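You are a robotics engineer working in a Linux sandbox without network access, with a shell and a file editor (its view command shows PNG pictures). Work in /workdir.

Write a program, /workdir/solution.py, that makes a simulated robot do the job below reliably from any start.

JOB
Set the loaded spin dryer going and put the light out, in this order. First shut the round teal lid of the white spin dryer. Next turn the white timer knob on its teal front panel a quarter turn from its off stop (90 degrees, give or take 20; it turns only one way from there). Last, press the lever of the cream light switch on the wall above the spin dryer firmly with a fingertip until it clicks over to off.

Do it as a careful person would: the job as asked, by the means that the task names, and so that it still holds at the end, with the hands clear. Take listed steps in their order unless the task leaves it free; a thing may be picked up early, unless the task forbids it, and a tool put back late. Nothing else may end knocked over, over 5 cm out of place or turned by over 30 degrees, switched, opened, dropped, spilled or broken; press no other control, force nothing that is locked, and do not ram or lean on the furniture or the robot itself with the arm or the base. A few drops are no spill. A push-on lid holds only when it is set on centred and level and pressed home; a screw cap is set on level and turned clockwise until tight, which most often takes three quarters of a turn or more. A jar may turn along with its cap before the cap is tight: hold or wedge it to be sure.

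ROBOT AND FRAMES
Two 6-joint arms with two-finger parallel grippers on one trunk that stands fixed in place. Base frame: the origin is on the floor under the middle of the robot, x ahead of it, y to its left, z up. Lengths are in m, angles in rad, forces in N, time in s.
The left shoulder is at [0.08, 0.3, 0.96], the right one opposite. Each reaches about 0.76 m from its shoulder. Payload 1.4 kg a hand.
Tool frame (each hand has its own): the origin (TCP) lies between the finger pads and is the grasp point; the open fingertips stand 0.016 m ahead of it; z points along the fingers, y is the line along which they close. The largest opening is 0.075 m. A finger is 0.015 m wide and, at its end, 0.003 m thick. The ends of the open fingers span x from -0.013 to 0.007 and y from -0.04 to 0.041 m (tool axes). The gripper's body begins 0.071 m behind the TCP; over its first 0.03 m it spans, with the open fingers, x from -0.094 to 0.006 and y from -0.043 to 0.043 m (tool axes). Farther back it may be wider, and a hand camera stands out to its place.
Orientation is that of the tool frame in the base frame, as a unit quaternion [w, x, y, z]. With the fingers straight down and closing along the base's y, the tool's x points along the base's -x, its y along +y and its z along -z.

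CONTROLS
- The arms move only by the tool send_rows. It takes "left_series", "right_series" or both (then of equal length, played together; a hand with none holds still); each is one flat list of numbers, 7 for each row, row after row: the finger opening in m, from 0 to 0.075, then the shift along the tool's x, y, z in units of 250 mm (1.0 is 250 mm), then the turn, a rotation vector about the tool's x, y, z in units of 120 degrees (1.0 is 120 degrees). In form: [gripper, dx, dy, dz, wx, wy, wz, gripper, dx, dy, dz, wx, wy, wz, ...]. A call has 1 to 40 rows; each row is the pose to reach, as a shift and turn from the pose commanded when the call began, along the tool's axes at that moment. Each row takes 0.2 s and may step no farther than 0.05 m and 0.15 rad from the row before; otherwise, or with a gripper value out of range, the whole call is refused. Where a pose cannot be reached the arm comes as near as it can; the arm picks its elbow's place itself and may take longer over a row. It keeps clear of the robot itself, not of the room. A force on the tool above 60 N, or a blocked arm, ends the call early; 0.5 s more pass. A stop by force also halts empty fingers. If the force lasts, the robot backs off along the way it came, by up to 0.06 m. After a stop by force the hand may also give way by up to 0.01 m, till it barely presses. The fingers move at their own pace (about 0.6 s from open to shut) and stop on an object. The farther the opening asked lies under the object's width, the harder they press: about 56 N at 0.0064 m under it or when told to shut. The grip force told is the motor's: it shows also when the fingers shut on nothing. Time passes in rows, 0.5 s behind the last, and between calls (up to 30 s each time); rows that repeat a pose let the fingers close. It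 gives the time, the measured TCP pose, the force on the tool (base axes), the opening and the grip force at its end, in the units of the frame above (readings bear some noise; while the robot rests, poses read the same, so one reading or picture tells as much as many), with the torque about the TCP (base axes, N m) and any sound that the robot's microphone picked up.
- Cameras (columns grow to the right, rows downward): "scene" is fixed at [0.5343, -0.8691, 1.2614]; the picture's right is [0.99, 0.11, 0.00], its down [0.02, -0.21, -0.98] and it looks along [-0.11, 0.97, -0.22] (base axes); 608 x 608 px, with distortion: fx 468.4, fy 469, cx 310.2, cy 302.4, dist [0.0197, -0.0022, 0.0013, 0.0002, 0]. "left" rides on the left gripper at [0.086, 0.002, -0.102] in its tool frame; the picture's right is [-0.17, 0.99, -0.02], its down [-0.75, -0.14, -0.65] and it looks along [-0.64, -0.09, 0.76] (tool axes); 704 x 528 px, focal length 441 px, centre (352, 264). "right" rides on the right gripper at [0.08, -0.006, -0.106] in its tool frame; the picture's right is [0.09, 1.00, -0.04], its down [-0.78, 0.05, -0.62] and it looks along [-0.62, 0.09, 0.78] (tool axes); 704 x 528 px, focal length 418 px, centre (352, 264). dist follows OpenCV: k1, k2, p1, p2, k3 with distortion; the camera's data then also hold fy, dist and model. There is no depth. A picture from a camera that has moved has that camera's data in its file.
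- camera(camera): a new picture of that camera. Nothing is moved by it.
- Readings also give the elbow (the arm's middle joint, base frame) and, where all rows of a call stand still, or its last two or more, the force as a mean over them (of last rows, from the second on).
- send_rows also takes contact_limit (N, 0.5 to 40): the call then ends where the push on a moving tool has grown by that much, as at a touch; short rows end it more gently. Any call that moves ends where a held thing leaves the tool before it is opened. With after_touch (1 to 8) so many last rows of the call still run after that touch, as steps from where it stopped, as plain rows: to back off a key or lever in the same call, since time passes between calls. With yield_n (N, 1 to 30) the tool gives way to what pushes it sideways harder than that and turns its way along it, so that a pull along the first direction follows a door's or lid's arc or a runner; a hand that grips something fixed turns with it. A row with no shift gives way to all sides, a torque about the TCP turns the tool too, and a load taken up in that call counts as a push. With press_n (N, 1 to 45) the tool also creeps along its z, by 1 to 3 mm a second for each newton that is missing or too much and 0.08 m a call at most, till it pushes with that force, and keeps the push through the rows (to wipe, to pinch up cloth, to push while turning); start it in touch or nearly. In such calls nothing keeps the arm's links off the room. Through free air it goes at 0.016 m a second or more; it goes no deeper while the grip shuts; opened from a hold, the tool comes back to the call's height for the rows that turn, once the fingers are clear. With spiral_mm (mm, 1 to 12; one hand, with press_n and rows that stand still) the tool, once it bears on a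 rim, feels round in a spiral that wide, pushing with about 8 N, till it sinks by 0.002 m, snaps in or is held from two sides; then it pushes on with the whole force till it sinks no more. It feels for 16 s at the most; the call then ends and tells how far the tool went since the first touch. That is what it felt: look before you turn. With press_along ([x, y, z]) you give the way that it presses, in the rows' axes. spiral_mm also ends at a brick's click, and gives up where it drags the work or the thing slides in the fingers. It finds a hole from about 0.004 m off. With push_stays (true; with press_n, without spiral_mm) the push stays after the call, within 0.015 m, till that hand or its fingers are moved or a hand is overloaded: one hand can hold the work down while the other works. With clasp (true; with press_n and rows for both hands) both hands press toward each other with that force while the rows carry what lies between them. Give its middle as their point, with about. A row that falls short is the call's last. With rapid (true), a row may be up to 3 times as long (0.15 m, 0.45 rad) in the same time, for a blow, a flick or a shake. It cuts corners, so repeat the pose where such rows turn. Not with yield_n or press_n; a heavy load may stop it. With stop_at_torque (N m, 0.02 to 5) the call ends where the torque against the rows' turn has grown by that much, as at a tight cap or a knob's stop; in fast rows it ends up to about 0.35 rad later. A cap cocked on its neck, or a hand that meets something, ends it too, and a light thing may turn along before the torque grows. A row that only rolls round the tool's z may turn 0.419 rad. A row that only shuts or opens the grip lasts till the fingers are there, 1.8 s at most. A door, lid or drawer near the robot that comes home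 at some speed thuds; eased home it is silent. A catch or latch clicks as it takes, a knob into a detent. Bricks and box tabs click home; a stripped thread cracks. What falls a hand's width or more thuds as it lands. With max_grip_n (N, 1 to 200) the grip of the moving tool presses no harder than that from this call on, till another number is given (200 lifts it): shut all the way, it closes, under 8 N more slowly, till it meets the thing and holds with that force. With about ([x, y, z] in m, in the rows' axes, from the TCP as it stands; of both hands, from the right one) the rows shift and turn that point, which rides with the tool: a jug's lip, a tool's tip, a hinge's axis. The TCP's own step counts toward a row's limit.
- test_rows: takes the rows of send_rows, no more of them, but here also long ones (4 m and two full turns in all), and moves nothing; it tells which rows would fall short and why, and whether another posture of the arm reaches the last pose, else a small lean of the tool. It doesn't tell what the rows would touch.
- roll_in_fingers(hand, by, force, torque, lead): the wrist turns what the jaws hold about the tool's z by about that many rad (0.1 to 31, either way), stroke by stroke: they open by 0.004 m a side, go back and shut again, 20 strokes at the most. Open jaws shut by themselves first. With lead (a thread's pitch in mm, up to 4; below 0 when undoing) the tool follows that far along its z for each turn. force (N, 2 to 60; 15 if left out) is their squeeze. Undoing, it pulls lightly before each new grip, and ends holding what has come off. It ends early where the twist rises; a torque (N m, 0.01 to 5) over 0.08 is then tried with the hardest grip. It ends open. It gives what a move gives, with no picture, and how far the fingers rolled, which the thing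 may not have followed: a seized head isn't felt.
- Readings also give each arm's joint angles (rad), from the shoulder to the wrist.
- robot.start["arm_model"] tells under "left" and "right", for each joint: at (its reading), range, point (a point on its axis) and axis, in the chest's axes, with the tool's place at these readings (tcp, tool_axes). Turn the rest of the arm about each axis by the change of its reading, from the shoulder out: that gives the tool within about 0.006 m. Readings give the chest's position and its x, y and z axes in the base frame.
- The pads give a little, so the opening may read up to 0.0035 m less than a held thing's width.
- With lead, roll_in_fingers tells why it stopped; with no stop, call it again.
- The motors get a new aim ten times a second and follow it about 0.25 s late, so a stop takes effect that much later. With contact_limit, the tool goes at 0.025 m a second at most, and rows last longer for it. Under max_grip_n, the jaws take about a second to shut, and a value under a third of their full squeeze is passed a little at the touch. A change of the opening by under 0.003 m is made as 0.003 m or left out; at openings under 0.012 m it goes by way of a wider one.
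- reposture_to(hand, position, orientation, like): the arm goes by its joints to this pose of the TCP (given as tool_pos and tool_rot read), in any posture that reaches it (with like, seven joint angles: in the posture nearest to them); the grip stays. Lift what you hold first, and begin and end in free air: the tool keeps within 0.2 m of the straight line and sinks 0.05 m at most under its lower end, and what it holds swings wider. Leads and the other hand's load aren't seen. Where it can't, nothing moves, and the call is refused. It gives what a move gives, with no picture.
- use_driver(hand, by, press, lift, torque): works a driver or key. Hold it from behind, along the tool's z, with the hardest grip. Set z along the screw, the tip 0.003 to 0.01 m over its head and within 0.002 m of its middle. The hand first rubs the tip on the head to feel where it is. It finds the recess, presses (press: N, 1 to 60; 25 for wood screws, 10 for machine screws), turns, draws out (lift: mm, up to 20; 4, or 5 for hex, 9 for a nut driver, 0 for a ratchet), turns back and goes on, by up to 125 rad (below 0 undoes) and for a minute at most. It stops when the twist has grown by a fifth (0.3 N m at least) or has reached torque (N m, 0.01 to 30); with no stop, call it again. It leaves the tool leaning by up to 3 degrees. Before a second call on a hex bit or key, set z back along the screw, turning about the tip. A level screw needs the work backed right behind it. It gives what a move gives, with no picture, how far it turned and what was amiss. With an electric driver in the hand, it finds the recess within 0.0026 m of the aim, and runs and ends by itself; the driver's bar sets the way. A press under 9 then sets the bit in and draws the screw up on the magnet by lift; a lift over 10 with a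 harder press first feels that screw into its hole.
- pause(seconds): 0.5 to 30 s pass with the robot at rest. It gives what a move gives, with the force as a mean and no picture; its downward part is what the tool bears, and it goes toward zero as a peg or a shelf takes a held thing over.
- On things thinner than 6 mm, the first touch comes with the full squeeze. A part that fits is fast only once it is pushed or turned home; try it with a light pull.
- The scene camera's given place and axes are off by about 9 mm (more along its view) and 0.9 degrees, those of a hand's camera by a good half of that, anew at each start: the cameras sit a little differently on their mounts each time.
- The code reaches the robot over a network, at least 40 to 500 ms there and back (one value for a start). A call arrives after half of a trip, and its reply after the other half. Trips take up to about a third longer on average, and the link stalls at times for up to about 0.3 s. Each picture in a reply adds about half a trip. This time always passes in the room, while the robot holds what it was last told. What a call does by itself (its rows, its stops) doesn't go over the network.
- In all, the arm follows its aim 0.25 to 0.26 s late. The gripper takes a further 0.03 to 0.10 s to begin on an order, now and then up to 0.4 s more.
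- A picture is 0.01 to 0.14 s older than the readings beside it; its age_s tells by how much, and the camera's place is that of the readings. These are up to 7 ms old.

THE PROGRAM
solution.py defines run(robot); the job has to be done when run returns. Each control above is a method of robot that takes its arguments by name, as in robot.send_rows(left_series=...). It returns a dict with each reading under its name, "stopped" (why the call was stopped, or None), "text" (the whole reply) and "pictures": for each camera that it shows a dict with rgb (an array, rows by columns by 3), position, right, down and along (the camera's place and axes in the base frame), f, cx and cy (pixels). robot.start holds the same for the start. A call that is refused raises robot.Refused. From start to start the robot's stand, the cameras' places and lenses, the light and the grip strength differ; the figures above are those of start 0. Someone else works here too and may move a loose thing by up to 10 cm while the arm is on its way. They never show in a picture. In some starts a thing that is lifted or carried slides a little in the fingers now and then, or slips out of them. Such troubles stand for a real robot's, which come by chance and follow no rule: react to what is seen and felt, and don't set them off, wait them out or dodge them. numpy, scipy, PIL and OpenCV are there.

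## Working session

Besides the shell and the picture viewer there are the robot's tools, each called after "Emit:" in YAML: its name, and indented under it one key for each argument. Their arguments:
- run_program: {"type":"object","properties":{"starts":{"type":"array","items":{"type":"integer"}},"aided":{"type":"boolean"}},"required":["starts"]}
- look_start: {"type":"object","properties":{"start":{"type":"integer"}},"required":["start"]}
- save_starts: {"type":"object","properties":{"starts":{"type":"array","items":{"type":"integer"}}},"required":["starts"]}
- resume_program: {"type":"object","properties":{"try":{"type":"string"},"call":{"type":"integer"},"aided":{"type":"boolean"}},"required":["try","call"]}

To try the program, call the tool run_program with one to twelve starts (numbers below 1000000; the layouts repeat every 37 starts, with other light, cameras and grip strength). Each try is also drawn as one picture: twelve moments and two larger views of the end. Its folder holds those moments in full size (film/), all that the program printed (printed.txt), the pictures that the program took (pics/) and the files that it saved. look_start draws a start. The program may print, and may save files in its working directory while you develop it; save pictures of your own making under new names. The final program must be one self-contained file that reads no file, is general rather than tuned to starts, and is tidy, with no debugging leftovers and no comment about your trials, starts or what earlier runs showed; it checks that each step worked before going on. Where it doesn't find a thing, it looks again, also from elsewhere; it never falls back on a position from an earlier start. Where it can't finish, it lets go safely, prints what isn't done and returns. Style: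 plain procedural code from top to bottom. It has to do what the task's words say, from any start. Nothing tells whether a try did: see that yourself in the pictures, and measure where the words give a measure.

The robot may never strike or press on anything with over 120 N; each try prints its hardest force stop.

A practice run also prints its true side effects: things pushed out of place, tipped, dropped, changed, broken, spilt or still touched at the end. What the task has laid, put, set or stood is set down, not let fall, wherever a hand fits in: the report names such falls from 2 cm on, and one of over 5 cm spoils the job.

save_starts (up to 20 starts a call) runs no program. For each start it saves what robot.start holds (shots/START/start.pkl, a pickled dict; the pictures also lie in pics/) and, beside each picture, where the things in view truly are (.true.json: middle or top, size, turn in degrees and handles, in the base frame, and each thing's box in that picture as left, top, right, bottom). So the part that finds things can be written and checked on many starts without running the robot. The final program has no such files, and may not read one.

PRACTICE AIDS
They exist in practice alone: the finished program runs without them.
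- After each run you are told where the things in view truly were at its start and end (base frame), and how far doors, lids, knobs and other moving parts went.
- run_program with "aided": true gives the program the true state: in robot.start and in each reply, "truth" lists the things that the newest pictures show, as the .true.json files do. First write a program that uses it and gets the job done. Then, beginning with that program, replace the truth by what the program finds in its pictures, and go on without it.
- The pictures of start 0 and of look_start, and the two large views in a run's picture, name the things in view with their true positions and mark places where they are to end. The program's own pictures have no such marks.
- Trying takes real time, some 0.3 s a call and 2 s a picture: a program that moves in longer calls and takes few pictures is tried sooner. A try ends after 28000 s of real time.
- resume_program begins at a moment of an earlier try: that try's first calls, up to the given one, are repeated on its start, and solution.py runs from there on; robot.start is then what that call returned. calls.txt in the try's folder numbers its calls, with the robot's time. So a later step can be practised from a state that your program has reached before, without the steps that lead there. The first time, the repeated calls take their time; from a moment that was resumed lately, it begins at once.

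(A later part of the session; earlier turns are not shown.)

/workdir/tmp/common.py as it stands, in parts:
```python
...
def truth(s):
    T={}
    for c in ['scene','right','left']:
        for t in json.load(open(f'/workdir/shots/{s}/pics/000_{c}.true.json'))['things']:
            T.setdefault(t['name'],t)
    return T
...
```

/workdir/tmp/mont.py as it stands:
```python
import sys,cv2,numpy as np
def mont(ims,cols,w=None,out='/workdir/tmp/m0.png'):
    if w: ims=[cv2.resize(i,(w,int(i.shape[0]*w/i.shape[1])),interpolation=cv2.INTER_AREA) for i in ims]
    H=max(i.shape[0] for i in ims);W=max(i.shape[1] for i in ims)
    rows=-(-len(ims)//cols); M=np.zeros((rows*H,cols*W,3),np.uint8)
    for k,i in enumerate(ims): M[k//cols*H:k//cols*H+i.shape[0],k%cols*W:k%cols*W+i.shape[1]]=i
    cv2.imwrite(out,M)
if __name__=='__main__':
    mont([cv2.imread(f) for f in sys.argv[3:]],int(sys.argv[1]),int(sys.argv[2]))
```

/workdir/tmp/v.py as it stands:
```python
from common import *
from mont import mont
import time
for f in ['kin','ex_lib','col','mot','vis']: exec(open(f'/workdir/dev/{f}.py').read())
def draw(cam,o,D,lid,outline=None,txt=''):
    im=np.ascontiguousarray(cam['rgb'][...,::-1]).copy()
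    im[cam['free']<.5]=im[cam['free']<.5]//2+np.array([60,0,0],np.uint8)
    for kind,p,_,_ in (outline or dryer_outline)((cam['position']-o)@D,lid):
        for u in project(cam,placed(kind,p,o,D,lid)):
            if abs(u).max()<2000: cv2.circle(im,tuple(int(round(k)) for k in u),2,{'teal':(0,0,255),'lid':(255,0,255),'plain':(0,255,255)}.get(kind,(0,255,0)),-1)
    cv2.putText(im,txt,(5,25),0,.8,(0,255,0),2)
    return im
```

```bash
cd /workdir; for f in tmp/t3.py tmp/t4.py tmp/t5.py tmp/cal.py tmp/feas.py; do echo "## $f"; cat $f; done; ls runs; ls runs/006_start24 runs/006_start24/pics; nproc; free -g
```

```text
## tmp/t3.py
exec(open('v.py').read())
ims=[];A=[]
for s in range(40):
    d=start(s)
    for h in ['left','right']:
        p,R=pose_of(d,h)
        im=rect(d['pictures'][h],p+R[:,0]*.004,R[:,1],-R[:,2],(-.07,.07),(-.04,.04),.0002)[:400,:700]
        A.append(im)
        im=np.ascontiguousarray((255*(im/255.)**0.7).astype(np.uint8))
        for g in range(0,700,50): cv2.line(im,(0,g),(700,g),(0,0,255),1); cv2.line(im,(g,0),(g,400),(0,0,255),1)
        for y in (-.0375,.0375): cv2.circle(im,(int(350+y/.0002),200-80),4,(0,255,0),-1)
        ims.append(im)
mont(ims[:12],3)
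## tmp/t4.py
exec(open('v.py').read())
X=[];RR=[]
for s in range(40):
    d=start(s)
    for h in ['left','right']:
        cam=prepare(d['pictures'][h],h,d);a,b,g=mount_error([cam]);X.append(np.r_[a*1000,np.degrees(b),g])
        p,R=cam['tool'];c=dict(moved(cam,R@a,R@b),free=cam['free']*0+1);m,_=match_edges(c,finger_outline,p,R,None,5)
        r=misfit(c,m,p,R,None)
        if len(r)==60: RR.append(r)
X=np.array(X);print(X.mean(0),X.std(0),np.sort(X[:,-1])[:20]);print(np.median(RR,0).reshape(10,6).round(1))
ims=[]
for s in range(40):
    d=start(s);T=truth(s);o,a=frame_of(T);cam=prepare(d['pictures']['scene'],'scene',d);t=time.time()
    res=[]
    for P in spot_dryer(cam):
        x,g,sh=fit_pose(cam,dryer_outline,P[:3],Rz(P[3]),None,[.3]*3+[.3]*3+[1],[12,9,7,5,4,3]);res.append((g,sh,P,x))
    g,sh,P,x=max(res,key=lambda r:r[0]);c=moved(cam,x[:3],x[3:6]);A=np.radians(np.arange(0,92,1.5));sc=lid_scores(c,P[:3],Rz(P[3]),A)
    print(s,((P[:3]-o)*1000).round(),np.degrees(P[3]-a).round(),g,sh,'lid',np.degrees(A[sc.argmax()]).round(1),T['spin dryer lid']['now'],sc.max().round(2),'%.1fs'%(time.time()-t))
## tmp/t5.py
exec(open('v.py').read())
PW,PH,PT=0.035,0.0575,0.005
def plate(eye,lid):
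    X,Y,Z=np.eye(3);parts=[]
    for side,e,run,h in ((Y,PW,Z,PH),(-Y,PW,Z,PH),(Z,PH,Y,PW),(-Z,PH,Y,PW)):
        p=e*side+np.linspace(-h+.005,h-.005,12)[:,None]*run+X*(PT if eye@side>e else 0.001)
        parts.append(('plain',p,np.tile(run,(12,1)),np.tile(side,(12,1))))
    return parts
T=truth(0);o,a=frame_of(T);D=Rz(a);S=o+D@[.408,.14,.575]
ims=[];cams=[]
for r,c in pickle.load(open('../runs/004_start0/log.pkl','rb'))[4:8]:
    cam=prepare(c['pictures']['left'],'left',r)
    g=np.arange(-.05,.05,.001);sh=np.stack(grid([-.01,-.005,0,.005,.01],g,g),-1)@D.T
    sc=best_shifts(cam,plate,S,D,sh);s0=sh[sc.argmax()]
    x,g,n=fit_pose(cam,plate,S,D,None,[.01]*3+[.05]*4,[8,6,4,3],np.r_[-s0,0,0,0,0]);print(s0,sc.max(),x,g,n)
    c=moved(cam,x[:3],x[3:6]);cams.append(c);print((c['position']-S)@D)
    im=np.ascontiguousarray(rect(dict(c,cx=c['cx']-.5,cy=c['cy']-.5),S,-D[:,1],-D[:,2],(-.05,.05),(-.08,.08),.0002)[:800,:500])
    for g in range(0,800,50): cv2.line(im,(0,g),(700,g),(0,0,255),1); cv2.line(im,(g,0),(g,800),(0,0,255),1)
    ims.append(im)
mont(ims,4)
## tmp/cal.py
exec(open('v.py').read())
LID_R=0.158;LID_MID=0.168
items=[]
for s in [24,4,15,18,36,32]:
    o,D,lid,log=pickle.load(open(f'../runs/007_start{s}/log.pkl','rb'))
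    items+=[[prepare(p,n,r),o,D,lid] for n,r,p in log[3:]]
for s in range(40):
    T=truth(s);o,a=frame_of(T);d=start(s)
    for n in (['scene'] if s>15 or a>1.2 else ['scene','right']): items.append([prepare(d['pictures'][n],n,d),o,Rz(a),np.radians(T['spin dryer lid']['now'])])
T=truth(0);o,a=frame_of(T)
for r,c in pickle.load(open('../runs/004_start0/log.pkl','rb'))[:3]: items.append([prepare(c['pictures']['right'],'right',r),o,Rz(a),np.radians(68.3)])
names='PANEL_HALF PANEL_LOW PANEL_HIGH PANEL_ROUND WINDOW_HALF WINDOW_LOW WINDOW_HIGH KNOB_FOOT_R KNOB_FACE_R KNOB_HEIGHT RIM_R MOUTH_R BASKET_R BASKET_TOP DRUM_TOP DRUM_R SKIRT_Z LID_UNDER LID_OVER LID_R LID_MID'.split()
G=globals()
spread=lambda cam:np.array([.007]*3+[.012]*3+[1e-3] if cam['name']=='scene' else [.015]*3+[.07]*3+[1e-3])
for it in range(9):
    H=np.eye(len(names))/.005**2;g=np.zeros(len(names));tot=[]
    for item in items:
        cam,o,D,lid=item[:4]
        if it%3==0: x0=np.r_[0,0,0,align(cam,o,D),0];rs=[20,14,10,7,5]
        else: x0=item[4];rs=[7,5]
        x,good,shown=fit_pose(cam,dryer_outline,o,D,lid,spread(cam),rs,x0)
        item[4:]=[x,good,shown];tot.append(good/max(shown,1))
        if good<60 or good<(.45 if it<3 else .6)*shown: continue
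        c=moved(cam,x[:3],x[3:6]);eye=(c['position']-o)@D
        parts=dryer_outline(eye,lid)
        S=[];N=[];F=[]
        reach=10 if it<3 else 5
        for kind,p,t,w in parts:
            if len(p)==0: continue
            uv,n=picture_normals(c,*(placed(kind,v,o,D,lid) for v in (p,p+.001*t,p+.001*w)))
            s_,f,_=snap(c,kind,uv,n,reach);S.append(s_);N.append(n);F.append(f)
        S,N,F=map(np.concatenate,(S,N,F))
        def res(x,parts):
            P=np.concatenate([placed(k,p,o,D,lid) for k,p,_,_ in parts])
            return ((project(moved(cam,x[:3],x[3:6]),P)-S)*N).sum(-1)[F]
        r=res(x,parts);Jc=np.stack([(res(x+e*1e-6,parts)-r)/1e-6 for e in np.eye(7)[:6]],-1);Jd=[]
        for n in names:
            G[n]+=1e-9;Jd.append((res(x,dryer_outline(eye,lid))-r)/1e-9);G[n]-=1e-9
        Jd=np.stack(Jd,-1);w=1/(1+(r/(reach*.5))**2)**2/4
        A=Jc.T@(w[:,None]*Jc)+np.diag(spread(cam)[:6]**-2);B=Jc.T@(w[:,None]*Jd);gc=Jc.T@(w*r)+x[:6]/spread(cam)[:6]**2
        H+=Jd.T@(w[:,None]*Jd)-B.T@np.linalg.solve(A,B);g+=Jd.T@(w*r)-B.T@np.linalg.solve(A,gc)
    d=-np.linalg.solve(H,g)
    for n,v in zip(names,d): G[n]+=v
    print(it,np.median(tot).round(3),abs(d).max().round(5))
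print(', '.join(f'{n}={G[n]:.4f}' for n in names))
pickle.dump(items,open('fits.pkl','wb'))
## tmp/feas.py
from common import *
for f in ['kin','ex_lib','col']: exec(open(f'/workdir/dev/{f}.py').read())
def best(hand,o,D,span,top=1):
    tilt,az,roll=np.meshgrid(np.radians(np.arange(0,56,5)),np.radians(np.arange(-180,180,10)),np.radians([0,180]),indexing='ij')
    tilt,az,roll=tilt.ravel(),az.ravel(),roll.ravel()
    R0=np.array([aim(np.array([np.cos(t),0,-np.sin(t)]),-UP)@turn(UP*r) for t,r in zip(tilt,roll)])
    ang=az[:,None]+np.radians(np.linspace(-span/2,span/2,7))
    R=D@turn((ang[...,None]*[1,0,0]).reshape(-1,3)).reshape(*ang.shape,3,3)@R0[:,None]
    P=o+D@[-0.014,0,0]-R@[-0.003,0,0.007]
    q,m=inverse(hand,P,R)
    q2,m2=inverse(hand,P-0.03*R[...,2],R)
    c=clearances(hand,q,0.06,o,D,0)
    c['drum'][...,[4,13]]=1; c['drum'][...,[5,14]]+=0.01
    cl=np.min([v.min(-1) for v in c.values()],0).min(-1)
    m=np.minimum(m,m2).min(-1)
    sc=np.minimum(np.minimum(m/0.15,cl/0.015),1)-tilt*0.3
    i=sc.argmax()
    return '%5.2f t%2d a%4d r%3d m%5.2f c%6.3f'%(sc[i],round(np.degrees(tilt[i])),round(np.degrees(az[i])),np.degrees(roll[i]),m[i],cl[i])
for s in range(37):
    o,a=frame_of(truth(s));D=Rz(a)
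    h='left' if a>1.2 else 'right'
    print('%2d'%s,h[0],best(h,o,D,96),'|',best(h,o,D,50),'|',best(h,o,D,34))
003_start0
004_start0
005_start24
006_start24
007_start15
007_start18
007_start24
007_start32
007_start36
007_start4
runs/006_start24:
calls.txt
film
film.png
pics
printed.txt
solution.py

runs/006_start24/pics:
000_left.json
000_left.png
000_right.json
000_right.png
000_scene.json
000_scene.png
007_scene.json
007_scene.png
009_left.json
009_left.png
011_right.json
011_right.png
015_left.json
015_left.png
018_left.json
018_left.png
022_left.json
022_left.png
024_scene.json
024_scene.png
032_left.json
032_left.png
050_left.json
050_left.png
053_scene.json
053_scene.png
058_scene.json
058_scene.png
061_right.json
061_right.png
065_right.json
065_right.png
068_right.json
068_right.png
072_right.json
072_right.png
079_right.json
079_right.png
094_right.json
094_right.png
097_right.json
097_right.png
105_left.json
105_left.png
2
               total        used        free      shared  buff/cache   available
Mem:               3           0           2           0           0           3
Swap:              0           0           0
```

View /workdir/start0/pics/000_scene.png

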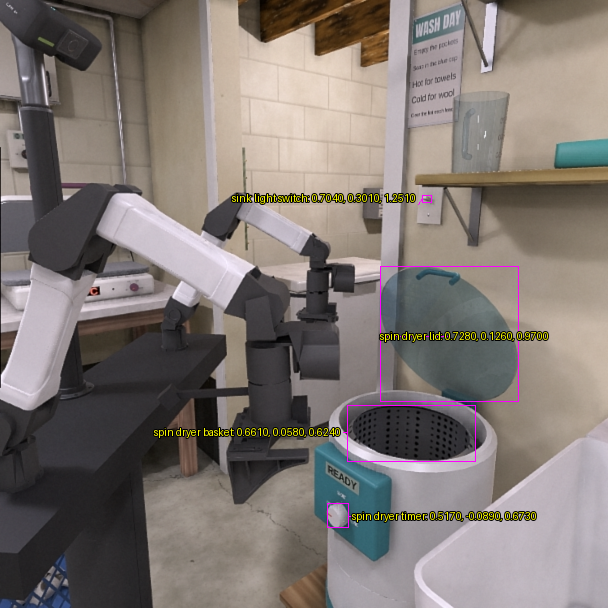

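```bash
cd /workdir; ls runs/004_start0/pics/*.png; cd tmp; python3 mont.py 3 600 $(ls ../runs/004_start0/pics/*.png | tail -n +4 | head -9)
```

```text
runs/004_start0/pics/000_left.png
runs/004_start0/pics/000_right.png
runs/004_start0/pics/000_scene.png
runs/004_start0/pics/004_right.png
runs/004_start0/pics/008_right.png
runs/004_start0/pics/011_right.png
runs/004_start0/pics/014_scene.png
runs/004_start0/pics/016_left.png
runs/004_start0/pics/020_left.png
runs/004_start0/pics/023_left.png
runs/004_start0/pics/026_left.png
runs/004_start0/pics/029_scene.png
```

View /workdir/tmp/m0.png

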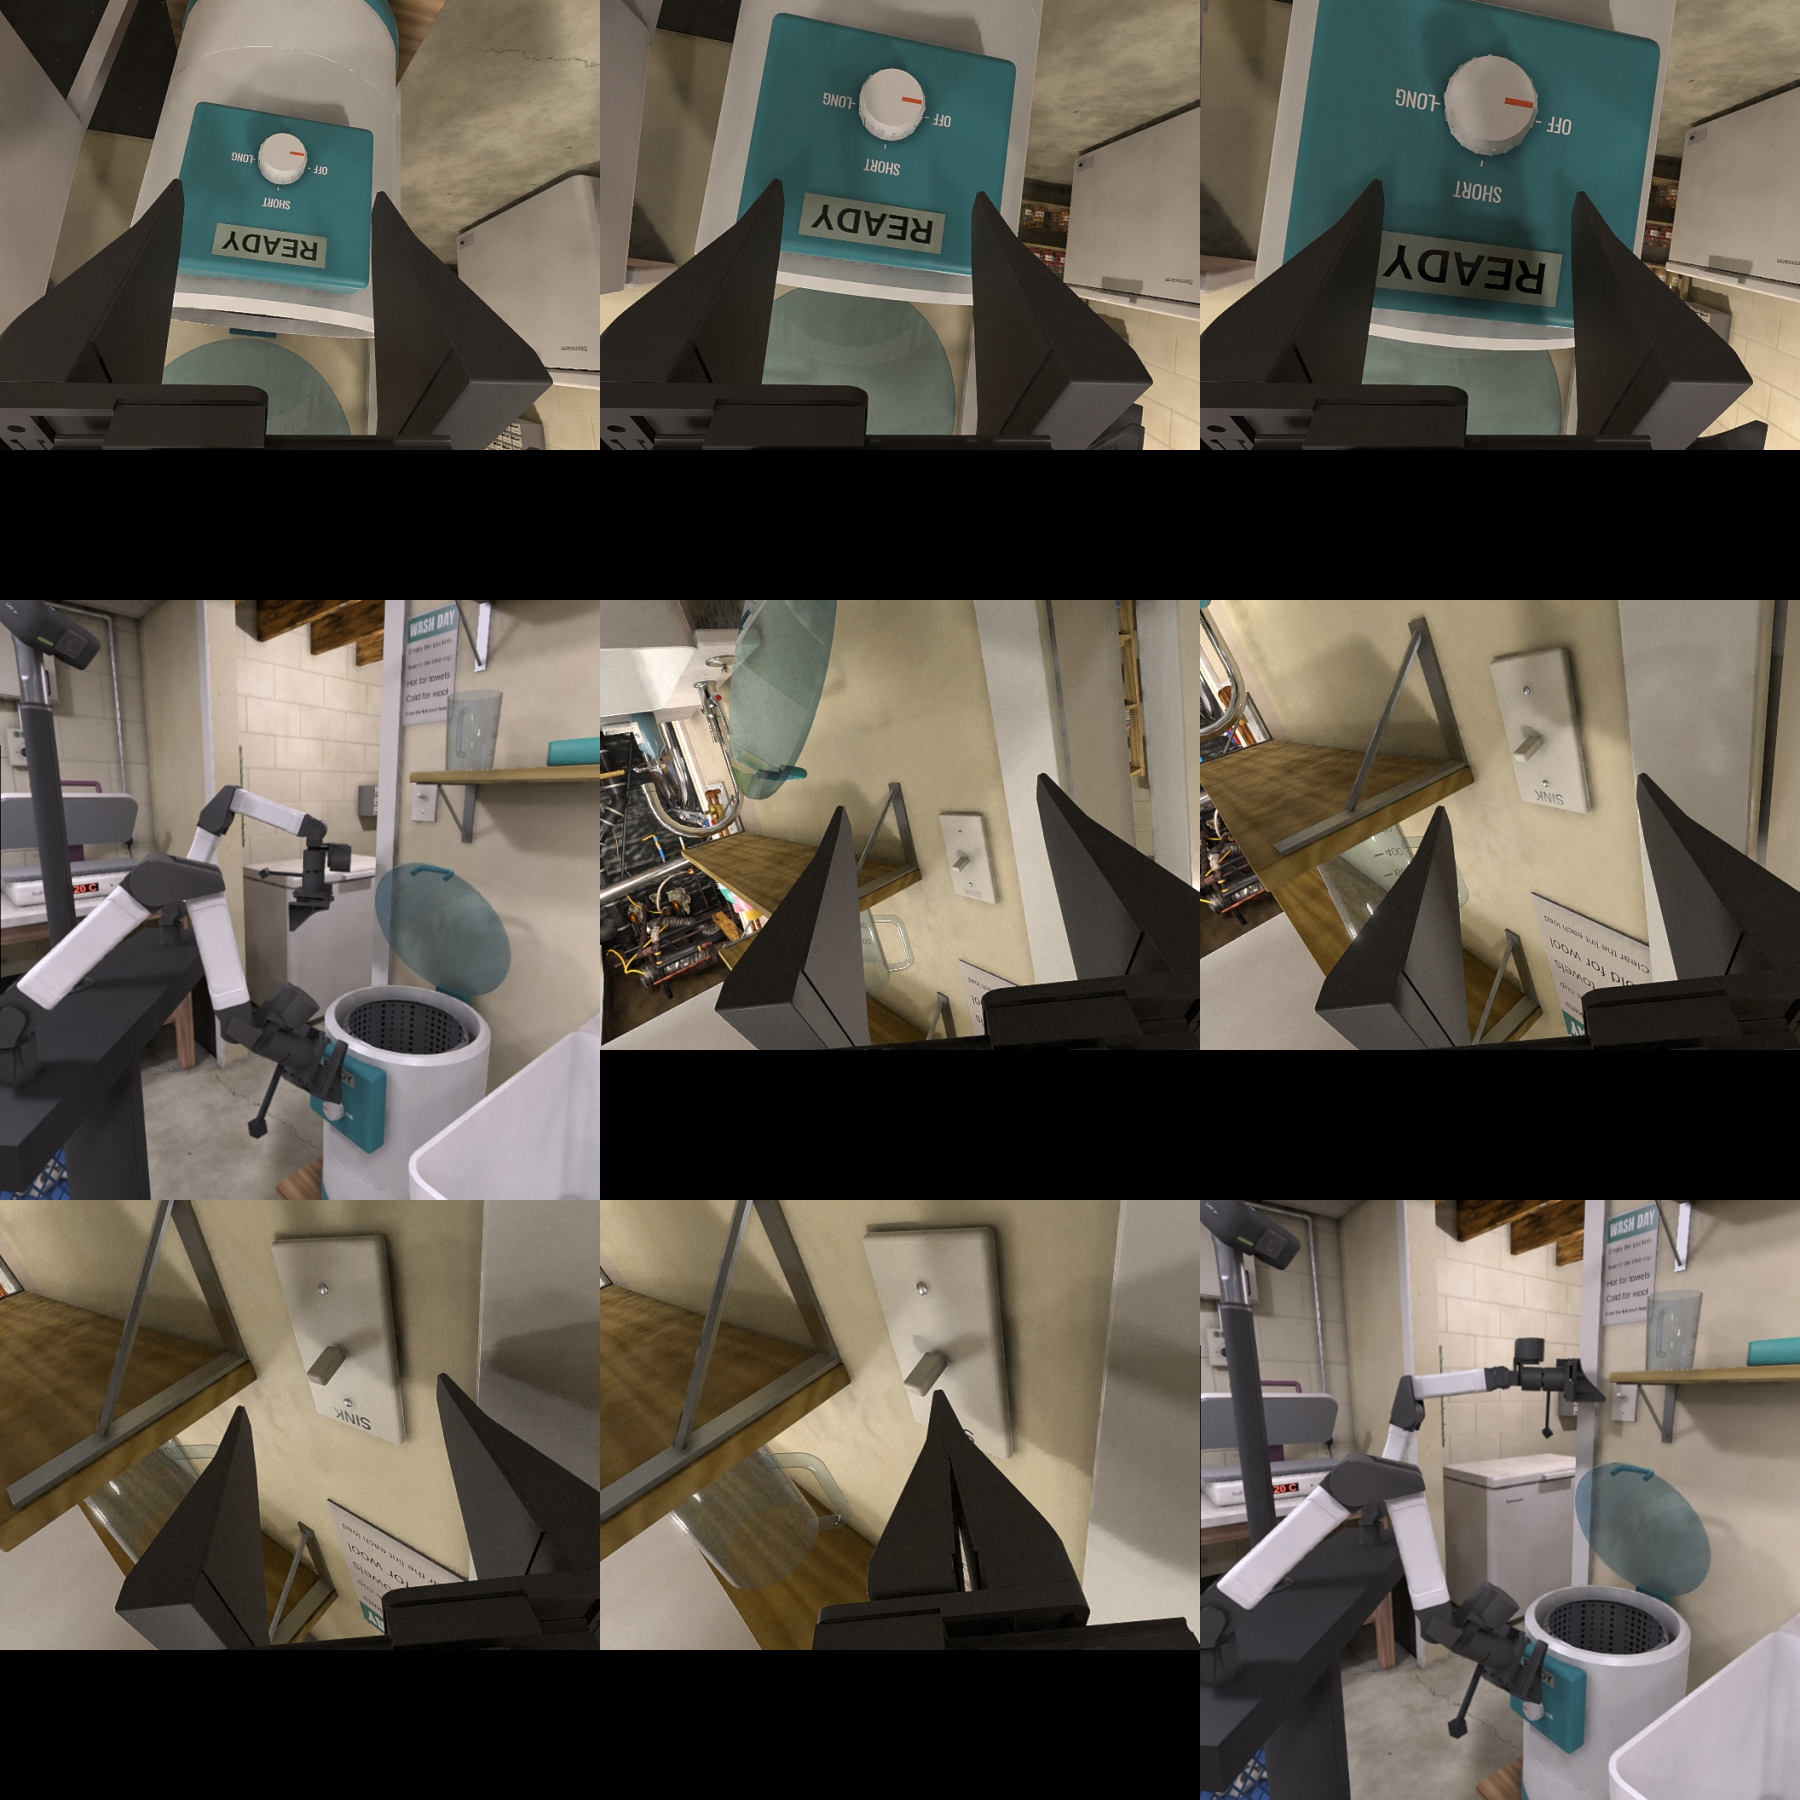

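```bash
cd /workdir; cut -c1-230 runs/006_start24/printed.txt | head -70; cd tmp; python3 -c "
from common import *
import json
print(json.dumps(truth(0),indent=0)[:2500].replace('\n',' '))
for s in range(0,40,4):
    T=truth(s);print(s,{k:v.get('size') for k,v in T.items()})
"
```

```text
tuck t 2.6 pos [0.0724 0.449  0.3291] err [-0.0014 -0.0003  0.0002] [ 0.4  0.5 -0.1] F [ 1.7 -1.7  0.2] M [ 0.    0.04 -0.13] g 0.075 0.0 None [86.1, 0.0, 36.0] [] []
tuck t 5.5 pos [-0.3562  0.0349  0.3302] err [0.0002 0.0008 0.0013] [0.1 0.3 0.1] F [-0.5 -3.8  3.8] M [0.08 0.05 0.1 ] g 0.075 0.0 None [86.1, 0.0, 36.0] [] []
prehook t 11.8 pos [0.2886 0.1965 0.4065] err [-0.0004  0.0033  0.0001] [0.1 0.3 0.7] F [-1.4  3.3 -0.9] M [ 0.04  0.11 -0.01] g 0.075 0.0 None [86.1, 0.0, 36.0] [] []
prehook t 14.1 pos [0.3287 0.1765 0.4097] err [-0.0008  0.0009  0.0052] [-0.5 -1.   0.3] F [-6.2  4.3 -4.2] M [-0.05 -0.13  0.03] g 0.075 0.1 None [86.1, 0.0, 36.0] [] []
in t 17.4 pos [0.3317 0.103  0.3679] err [-0.0006  0.002   0.0041] [-0.2 -0.3 -0.2] F [-5.9  7.2 -3.3] M [-0.01 -0.04 -0.09] g 0.075 0.0 None [86.1, 0.0, 36.0] [] []
arc73.2 t 21.6 pos [0.2946 0.1043 0.3505] err [ 0.0105  0.0033 -0.0016] [-0.3  0.1  1.4] F [ 5.6 -5.7 -0.1] M [ 0.04  0.22 -0.07] g 0.075 0.2 None [78.1, 0.0, 36.0] [] []
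arc60.2 t 23.4 pos [0.2516 0.1055 0.3334] err [0.012  0.0045 0.0036] [-1.  -0.1  2.3] F [ 4.8 -2.7 -2.3] M [-0.2   0.18 -0.12] g 0.075 0.0 None [64.5, 0.0, 36.0] [] []
arc47.3 t 25.2 pos [0.2083 0.104  0.3118] err [0.007  0.003  0.0136] [-1.8 -0.1  1.2] F [0.8 0.9 3.6] M [-0.08  0.08 -0.06] g 0.075 0.1 None [51.0, 0.0, 36.0] [] []
arc34.4 t 27.0 pos [0.1805 0.109  0.28  ] err [0.0094 0.008  0.0212] [-3.7 -0.5  3. ] F [-1.4  5.5  3.7] M [-0.11  0.04 -0.24] g 0.075 0.5 None [38.5, 0.0, 36.0] [] []
out t 28.7 pos [0.1341 0.1921 0.2867] err [ 0.0017 -0.0011 -0.0051] [ 0.8 -0.1  0.3] F [ 1.7 -4.9 -3.8] M [0.08 0.02 0.03] g 0.075 0.0 None [35.7, 0.0, 36.0] [] []
tuck t 33.4 pos [-0.0179  0.3977  0.3253] err [ 0.001  -0.0008 -0.0036] [ 0.4 -0.2 -0. ] F [-1.8 -1.   0.1] M [-0.02 -0.07 -0.01] g 0.075 0.0 None [35.7, 0.0, 36.0] [] []
above t 36.4 pos [0.2046 0.0641 0.3644] err [-0.0025  0.0004  0.0049] [-0.3 -0.3 -0.5] F [ 2.1 -2.4  1.1] M [ 0.06  0.07 -0.05] g 0.0 44.2 None [35.7, 0.0, 36.0] [] []
press30.0 t 38.2 pos [0.1444 0.0624 0.2836] err [ 0.0089 -0.0014  0.0015] [-0.4 -0.6  0.9] F [ 3.4 -6.   1.7] M [0.04 0.04 0.02] g 0.0 44.4 None [26.5, 0.0, 36.0] [] []
press20.0 t 40.0 pos [0.1235 0.0615 0.2557] err [ 0.0068 -0.0019  0.0128] [-1.7 -1.3  0.8] F [-1.4  5.8  0.9] M [-0.04 -0.08  0.  ] g 0.0 44.1 None [18.5, 0.0, 36.0] [] []
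press10.0 t 41.8 pos [0.1098 0.0606 0.2112] err [ 0.0046 -0.0024  0.0101] [-1.4 -1.   0.6] F [-0.7  4.9  1.6] M [-0.07 -0.04  0.04] g 0.0 44.3 None [7.5, 0.0, 36.0] [] []
press5.0 t 43.6 pos [0.1072 0.0608 0.1878] err [ 0.005  -0.0019  0.0082] [-1.5 -0.9  0.7] F [-0.6  4.3  1.2] M [-0.1  -0.1   0.05] g 0.0 44.2 None [2.0, 0.0, 36.0] [] []
press2.0 t 45.5 pos [0.1065 0.0609 0.1787] err [ 0.0051 -0.0016  0.0121] [-1.5 -1.   0.7] F [-0.2  7.2  3.8] M [ 0.03  0.01 -0.03] g 0.0 44.8 None [-0.0, 0.0, 36.0] [] []
press0.0 t 47.3 pos [0.1067 0.0603 0.1776] err [ 0.0055 -0.0021  0.0197] [-1.7 -1.   0.7] F [-1.7  9.6  5.3] M [0.04 0.01 0.  ] g 0.0 44.7 None [-0.0, 0.0, 36.0] [] []
press-2.0 t 49.1 pos [0.1066 0.0602 0.1768] err [ 0.0054 -0.0021  0.0278] [-1.7 -1.   0.7] F [-1.4  6.7  9.6] M [ 0.2   0.1  -0.02] g 0.0 44.0 None [-0.0, 0.0, 36.0] [] []
press-4.0 t 50.9 pos [0.1067 0.0601 0.1761] err [ 0.0052 -0.0023  0.036 ] [-1.7 -1.   0.7] F [-1.1  6.  11.8] M [ 0.17  0.1  -0.04] g 0.0 44.0 None [-0.0, 0.0, 36.0] [] []
press-6.0 t 52.7 pos [0.1069 0.0602 0.1749] err [ 0.0047 -0.0021  0.0437] [-1.7 -1.   0.6] F [-2.2 10.4 14.7] M [ 0.29  0.14 -0.02] g 0.0 44.4 None [-0.0, 0.0, 36.0] [] []
press-8.0 t 54.5 pos [0.1068 0.06   0.1741] err [ 0.0037 -0.0023  0.0517] [-1.7 -1.   0.5] F [-3.1 11.7 18.2] M [0.41 0.2  0.  ] g 0.0 44.4 None [-0.0, 0.0, 36.0] [] []
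up t 58.4 pos [0.121  0.0609 0.2528] err [-0.0005 -0.0026 -0.0019] [-0.  -0.3 -0.2] F [ 1.9 -4.3 -1.2] M [-0.07 -0.01 -0.08] g 0.0 44.6 None [-0.0, 0.0, 36.0] [] []
tuck t 61.0 pos [0.0006 0.402  0.3303] err [-0.0002 -0.0025  0.0014] [-0.2 -0.   0.2] F [ 0.5 -2.3  2.8] M [-0.02  0.04  0.04] g 0.0 44.4 None [-0.0, 0.0, 36.0] [] []
pre t 65.5 pos [-0.1254 -0.0099  0.0618] err [ 0.0015 -0.0041  0.0038] [-0.3 -0.1 -0.5] F [ 0.9 -1.2  4.5] M [0.14 0.1  0.  ] g 0.075 0.1 None [-0.0, 0.0, 36.0] [] []
pre t 67.8 pos [-0.0643 -0.0054  0.0304] err [ 0.0012 -0.0029  0.0058] [-0.6 -0.8  0.3] F [-3.6  0.4  4.7] M [-0.07 -0.08  0.07] g 0.075 0.1 None [-0.0, 0.0, 36.0] [] []
in t 70.9 pos [-0.0339 -0.0031  0.011 ] err [-0.0124 -0.0031  0.0103] [ 2.5 -0.2  0.5] F [-19.5   0.5  17.5] M [ 0.39 -0.2   0.48] g 0.0601 0.7 None [-0.0, -0.0, 36.0] [] []
grip t 78.6 pos [-0.0332  0.0023  0.0095] err [-0.0116  0.0024  0.0088] [ 2.7 -0.2  2.9] F [-17.4  -0.4  14. ] M [ 0.17 -0.19  0.69] g 0.0264 27.5 None [-0.0, 0.9, 36.0] [] []
turn11.5 t 81.2 pos [-0.0339  0.0019  0.0069] err [-0.0123  0.0021  0.0062] [ 1.7 -0.5  3.1] F [-16.7   1.8  12.6] M [-0.06 -0.34  0.55] g 0.0262 26.3 None [-0.0, 11.3, 36.0] [] []
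turn22.9 t 82.6 pos [-0.0345  0.0021  0.005 ] err [-0.013   0.0024  0.0044] [ 1.  -0.6  3.3] F [-12.9   0.3   7.5] M [-0.21 -0.48  0.58] g 0.0262 26.6 None [-0.0, 22.1, 36.0] [] []
turn34.4 t 84.0 pos [-0.0354  0.0032  0.0029] err [-0.0139  0.0036  0.0023] [ 0.9 -1.   3.1] F [-13.2   0.4   7.2] M [-0.17 -0.63  0.47] g 0.0262 26.7 None [-0.0, 33.3, 36.0] [] []
turn45.8 t 85.4 pos [-0.0364  0.0042  0.0012] err [-0.0148  0.0047  0.0008] [ 0.9 -1.   3.4] F [-12.1   1.3   6.3] M [-0.09 -0.47  0.35] g 0.0261 25.1 None [-0.0, 44.8, 36.0] [] []
open t 88.3 pos [-0.0385 -0.0037 -0.01  ] err [-0.017  -0.0031 -0.0104] [ 1.1  2.  -0.3] F [-8.  -2.8  0.5] M [-0.17 -0.36  0.15] g 0.0597 0.0 None [-0.0, 44.3, 36.0] [] []
 t 98.9 pos [-0.0385 -0.0037 -0.01  ] err [-0.017  -0.0031 -0.0104] [ 1.1  2.  -0.3] F [-7.6 -3.   0.6] M [-0.2  -0.27  0.16] g 0.0598 0.0 None [-0.0, 44.0, 36.0] [] []
back t 101.3 pos [-0.0337 -0.0138  0.004 ] err [-0.0121 -0.0137  0.0033] [ 2.3  0.4 -0.9] F [-11.7  -6.2   6.9] M [ 0.61 -0.02  0.44] g 0.0598 0.0 None [-0.0, -0.0, 36.0] [] []
grip t 107.7 pos [-0.0335 -0.0012  0.0033] err [-0.012  -0.0012  0.0026] [2.9 0.5 1.3] F [-13.   -2.1   9.7] M [ 0.1  -0.21  0.41] g 0.0139 25.9 None [-0.0, 2.3, 36.0] [] []
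turn11.5 t 109.1 pos [-0.0342 -0.0004  0.0001] err [-0.0127 -0.0002 -0.0006] [1.1 1.3 1.1] F [-15.1  -0.5  13. ] M [ 0.07 -0.09  0.13] g 0.0097 0.1 None [-0.0, 12.0, 36.0] [] []
turn22.9 t 110.5 pos [-0.0352  0.0032 -0.0005] err [-0.0136  0.0035 -0.0011] [2.6 1.7 0.5] F [-10.4   1.9   8. ] M [-0.06 -0.05  0.  ] g 0.0 45.1 None [-0.0, 10.5, 36.0] [] []
turn34.4 t 111.9 pos [-0.0357  0.0032 -0.0025] err [-0.0141  0.0036 -0.0031] [2.6 2.  0.5] F [-9.1  1.2  6.7] M [-0.   -0.04  0.06] g 0.0 44.9 None [-0.0, 10.5, 36.0] [] []
turn45.8 t 113.3 pos [-0.0369  0.0033 -0.004 ] err [-0.0153  0.0039 -0.0044] [3.2 2.4 0.6] F [-9.7  0.5  7. ] M [ 0.01  0.06 -0.02] g 0.0 44.5 None [-0.0, 10.5, 36.0] [] []
open t 115.2 pos [-0.0415 -0.0097 -0.0219] err [-0.0199 -0.0092 -0.0223] [ 1.   4.9 -3.2] F [-7.1 -3.8 -0.9] M [ 0.07 -0.03  0.03] g 0.0745 0.0 None [-0.0, 10.5, 36.0] [] []
 t 116.2 pos [-0.0683 -0.0173  0.0074] err [-0.0028  0.0021 -0.008 ] [ 1.   1.3 -0.4] F [ 3.7 -2.7 -5.8] M [ 0.02  0.07 -0.12] g 0.075 0.0 None [-0.0, 5.4, 36.0] [] []
 t 119.4 pos [-0.1298 -0.0041  0.0531] err [-0.0029  0.0017 -0.0049] [ 0.9  0.7 -0. ] F [ 1.3 -1.  -4.1] M [ 0.06  0.02 -0.03] g 0.075 0.1 None [-0.0, 3.9, 36.0] [] []
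tuck t 123.9 pos [-0.339   0.0521  0.3264] err [ 0.0007 -0.0005 -0.0025] [0.1 0.4 0.2] F [ 0.8  0.3 -4. ] M [-0.06 -0.11  0.02] g 0.075 0.2 None [-0.0, 3.9, 36.0] [] []
 t 154.5 pos [-0.339   0.0522  0.3263] err [ 0.0007 -0.0003 -0.0026] [0.2 0.3 0.2] F [ 0.6  0.3 -1.7] M [-0.03 -0.07  0.04] g 0.075 0.0 None [-0.0, 3.9, 36.0] [] []
tuck t 155.9 pos [0.078  0.4551 0.3295] err [-0.0018 -0.0002  0.0006] [-0.1 -0.1 -1.2] F [-0.3  0.1  0.2] M [ 0.04  0.01 -0.02] g 0.0 44.7 None [-0.0, 3.9, 36.0] [] []
sw t 159.4 pos [0.3149 0.2153 0.6149] err [-0.0022  0.0014  0.0038] [-0.3 -0.4 -0.2] F [-4.7  6.7 -9.8] M [-0.09 -0.03 -0.05] g 0.0 44.5 None [-0.0, 3.9, 36.0] [] []
Traceback (most recent call last):
  File "solution.py", line 197, in run
    go(h,*sw(.08,.03),tag='sw');pic('left');go(h,*sw(.03,.03),tag='sw');pic('left')
                                            ~~^^^^^^^^^^^^^^^^^^^^^^^^^
  File "solution.py", line 139, in go
    assert m>0,(tag,qb)
           ^^^
AssertionError: ('sw', array([ 0.0164,  0.7216,  0.24  ,  0.8067,  0.0208, -0.0042]))
{ "spin dryer lid": { "name": "spin dryer lid", "centre": [ 0.728, 0.126, 0.97 ], "handles": [ [ 0.719, 0.116, 1.102 ] ], "moves": "turns", "axis": [ -0.71, 0.7, 0.0 ], "pivot": [ 0.777, 0.176, 0.818 ], "now": 68.3, "shut_open": [ 0.0, 88.0 ], "box": [ 380, 266, 518, 401 ] }, "spin dryer timer": { "name": "spin dryer timer", "centre": [ 0.517, -0.089, 0.673 ], "handles": [ [ 0.516, -0.089, 0.673 ] ], "moves": "turns", "axis": [ 0.7, 0.71, 0.0 ], "pivot": [ 0.524, -0.081, 0.673 ], "now": 0.0, "shut_open": [ 0.0, 180.0 ], "box": [ 327, 503, 348, 527 ] }, "sink light switch": { "name": "sink light switch", "centre": [ 0.704, 0.301, 1.251 ], "handles": [ [ 0.7, 0.297, 1.253 ] ], "moves": "turns", "axis": [ -0.71, 0.7, 0.0 ], "pivot":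 [ 0.711, 0.308, 1.248 ], "now": 36.0, "shut_open": [ 0.0, 36.0 ], "box": [ 422, 195, 431, 202 ] }, "spin dryer plug": { "name": "spin dryer plug", "centre": [ 0.68, 0.333, 0.618 ], "size": [ 0.036, 0.04, 0.043 ], "yaw": -45.0, "tilt": 90, "foot_top_z": [ 0.598, 0.638 ] }, "spin dryer basket": { "name": "spin dryer basket", "centre": [ 0.661, 0.058, 0.624 ], "moves": "turns", "axis": [ 0.0, 0.0, 1.0 ], "pivot": [ 0.661, 0.058, 0.598 ], "now": 0.0, "shut_open": [ 0.0, 360.0 ], "box": [ 347, 405, 475, 461 ] } }
0 {'spin dryer lid': None, 'spin dryer timer': None, 'sink light switch': None, 'spin dryer plug': [0.036, 0.04, 0.043], 'spin dryer basket': None}
4 {'spin dryer lid': None, 'spin dryer timer': None, 'sink light switch': None, 'spin dryer plug': [0.036, 0.04, 0.043], 'spin dryer basket': None}
8 {'spin dryer lid': None, 'spin dryer timer': None, 'spin dryer basket': None, 'spin dryer plug': [0.036, 0.04, 0.043]}
12 {'spin dryer lid': None, 'spin dryer timer': None, 'sink light switch': None, 'spin dryer plug': [0.036, 0.04, 0.043], 'spin dryer basket': None}
16 {'spin dryer lid': None, 'spin dryer timer': None, 'sink light switch': None, 'spin dryer plug': [0.036, 0.04, 0.043], 'spin dryer basket': None}
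20 {'spin dryer lid': None, 'spin dryer timer': None, 'sink light switch': None, 'spin dryer plug': [0.036, 0.04, 0.043]}
24 {'spin dryer lid': None, 'spin dryer timer': None, 'sink light switch': None, 'spin dryer plug': [0.036, 0.04, 0.043], 'spin dryer basket': None}
28 {'spin dryer lid': None, 'spin dryer timer': None, 'sink light switch': None, 'spin dryer plug': [0.036, 0.04, 0.043], 'spin dryer basket': None}
32 {'spin dryer lid': None, 'spin dryer timer': None, 'sink light switch': None, 'spin dryer plug': [0.036, 0.04, 0.043], 'spin dryer basket': None}
36 {'spin dryer lid': None, 'spin dryer timer': None, 'spin dryer plug': [0.036, 0.04, 0.043], 'spin dryer basket': None}
```

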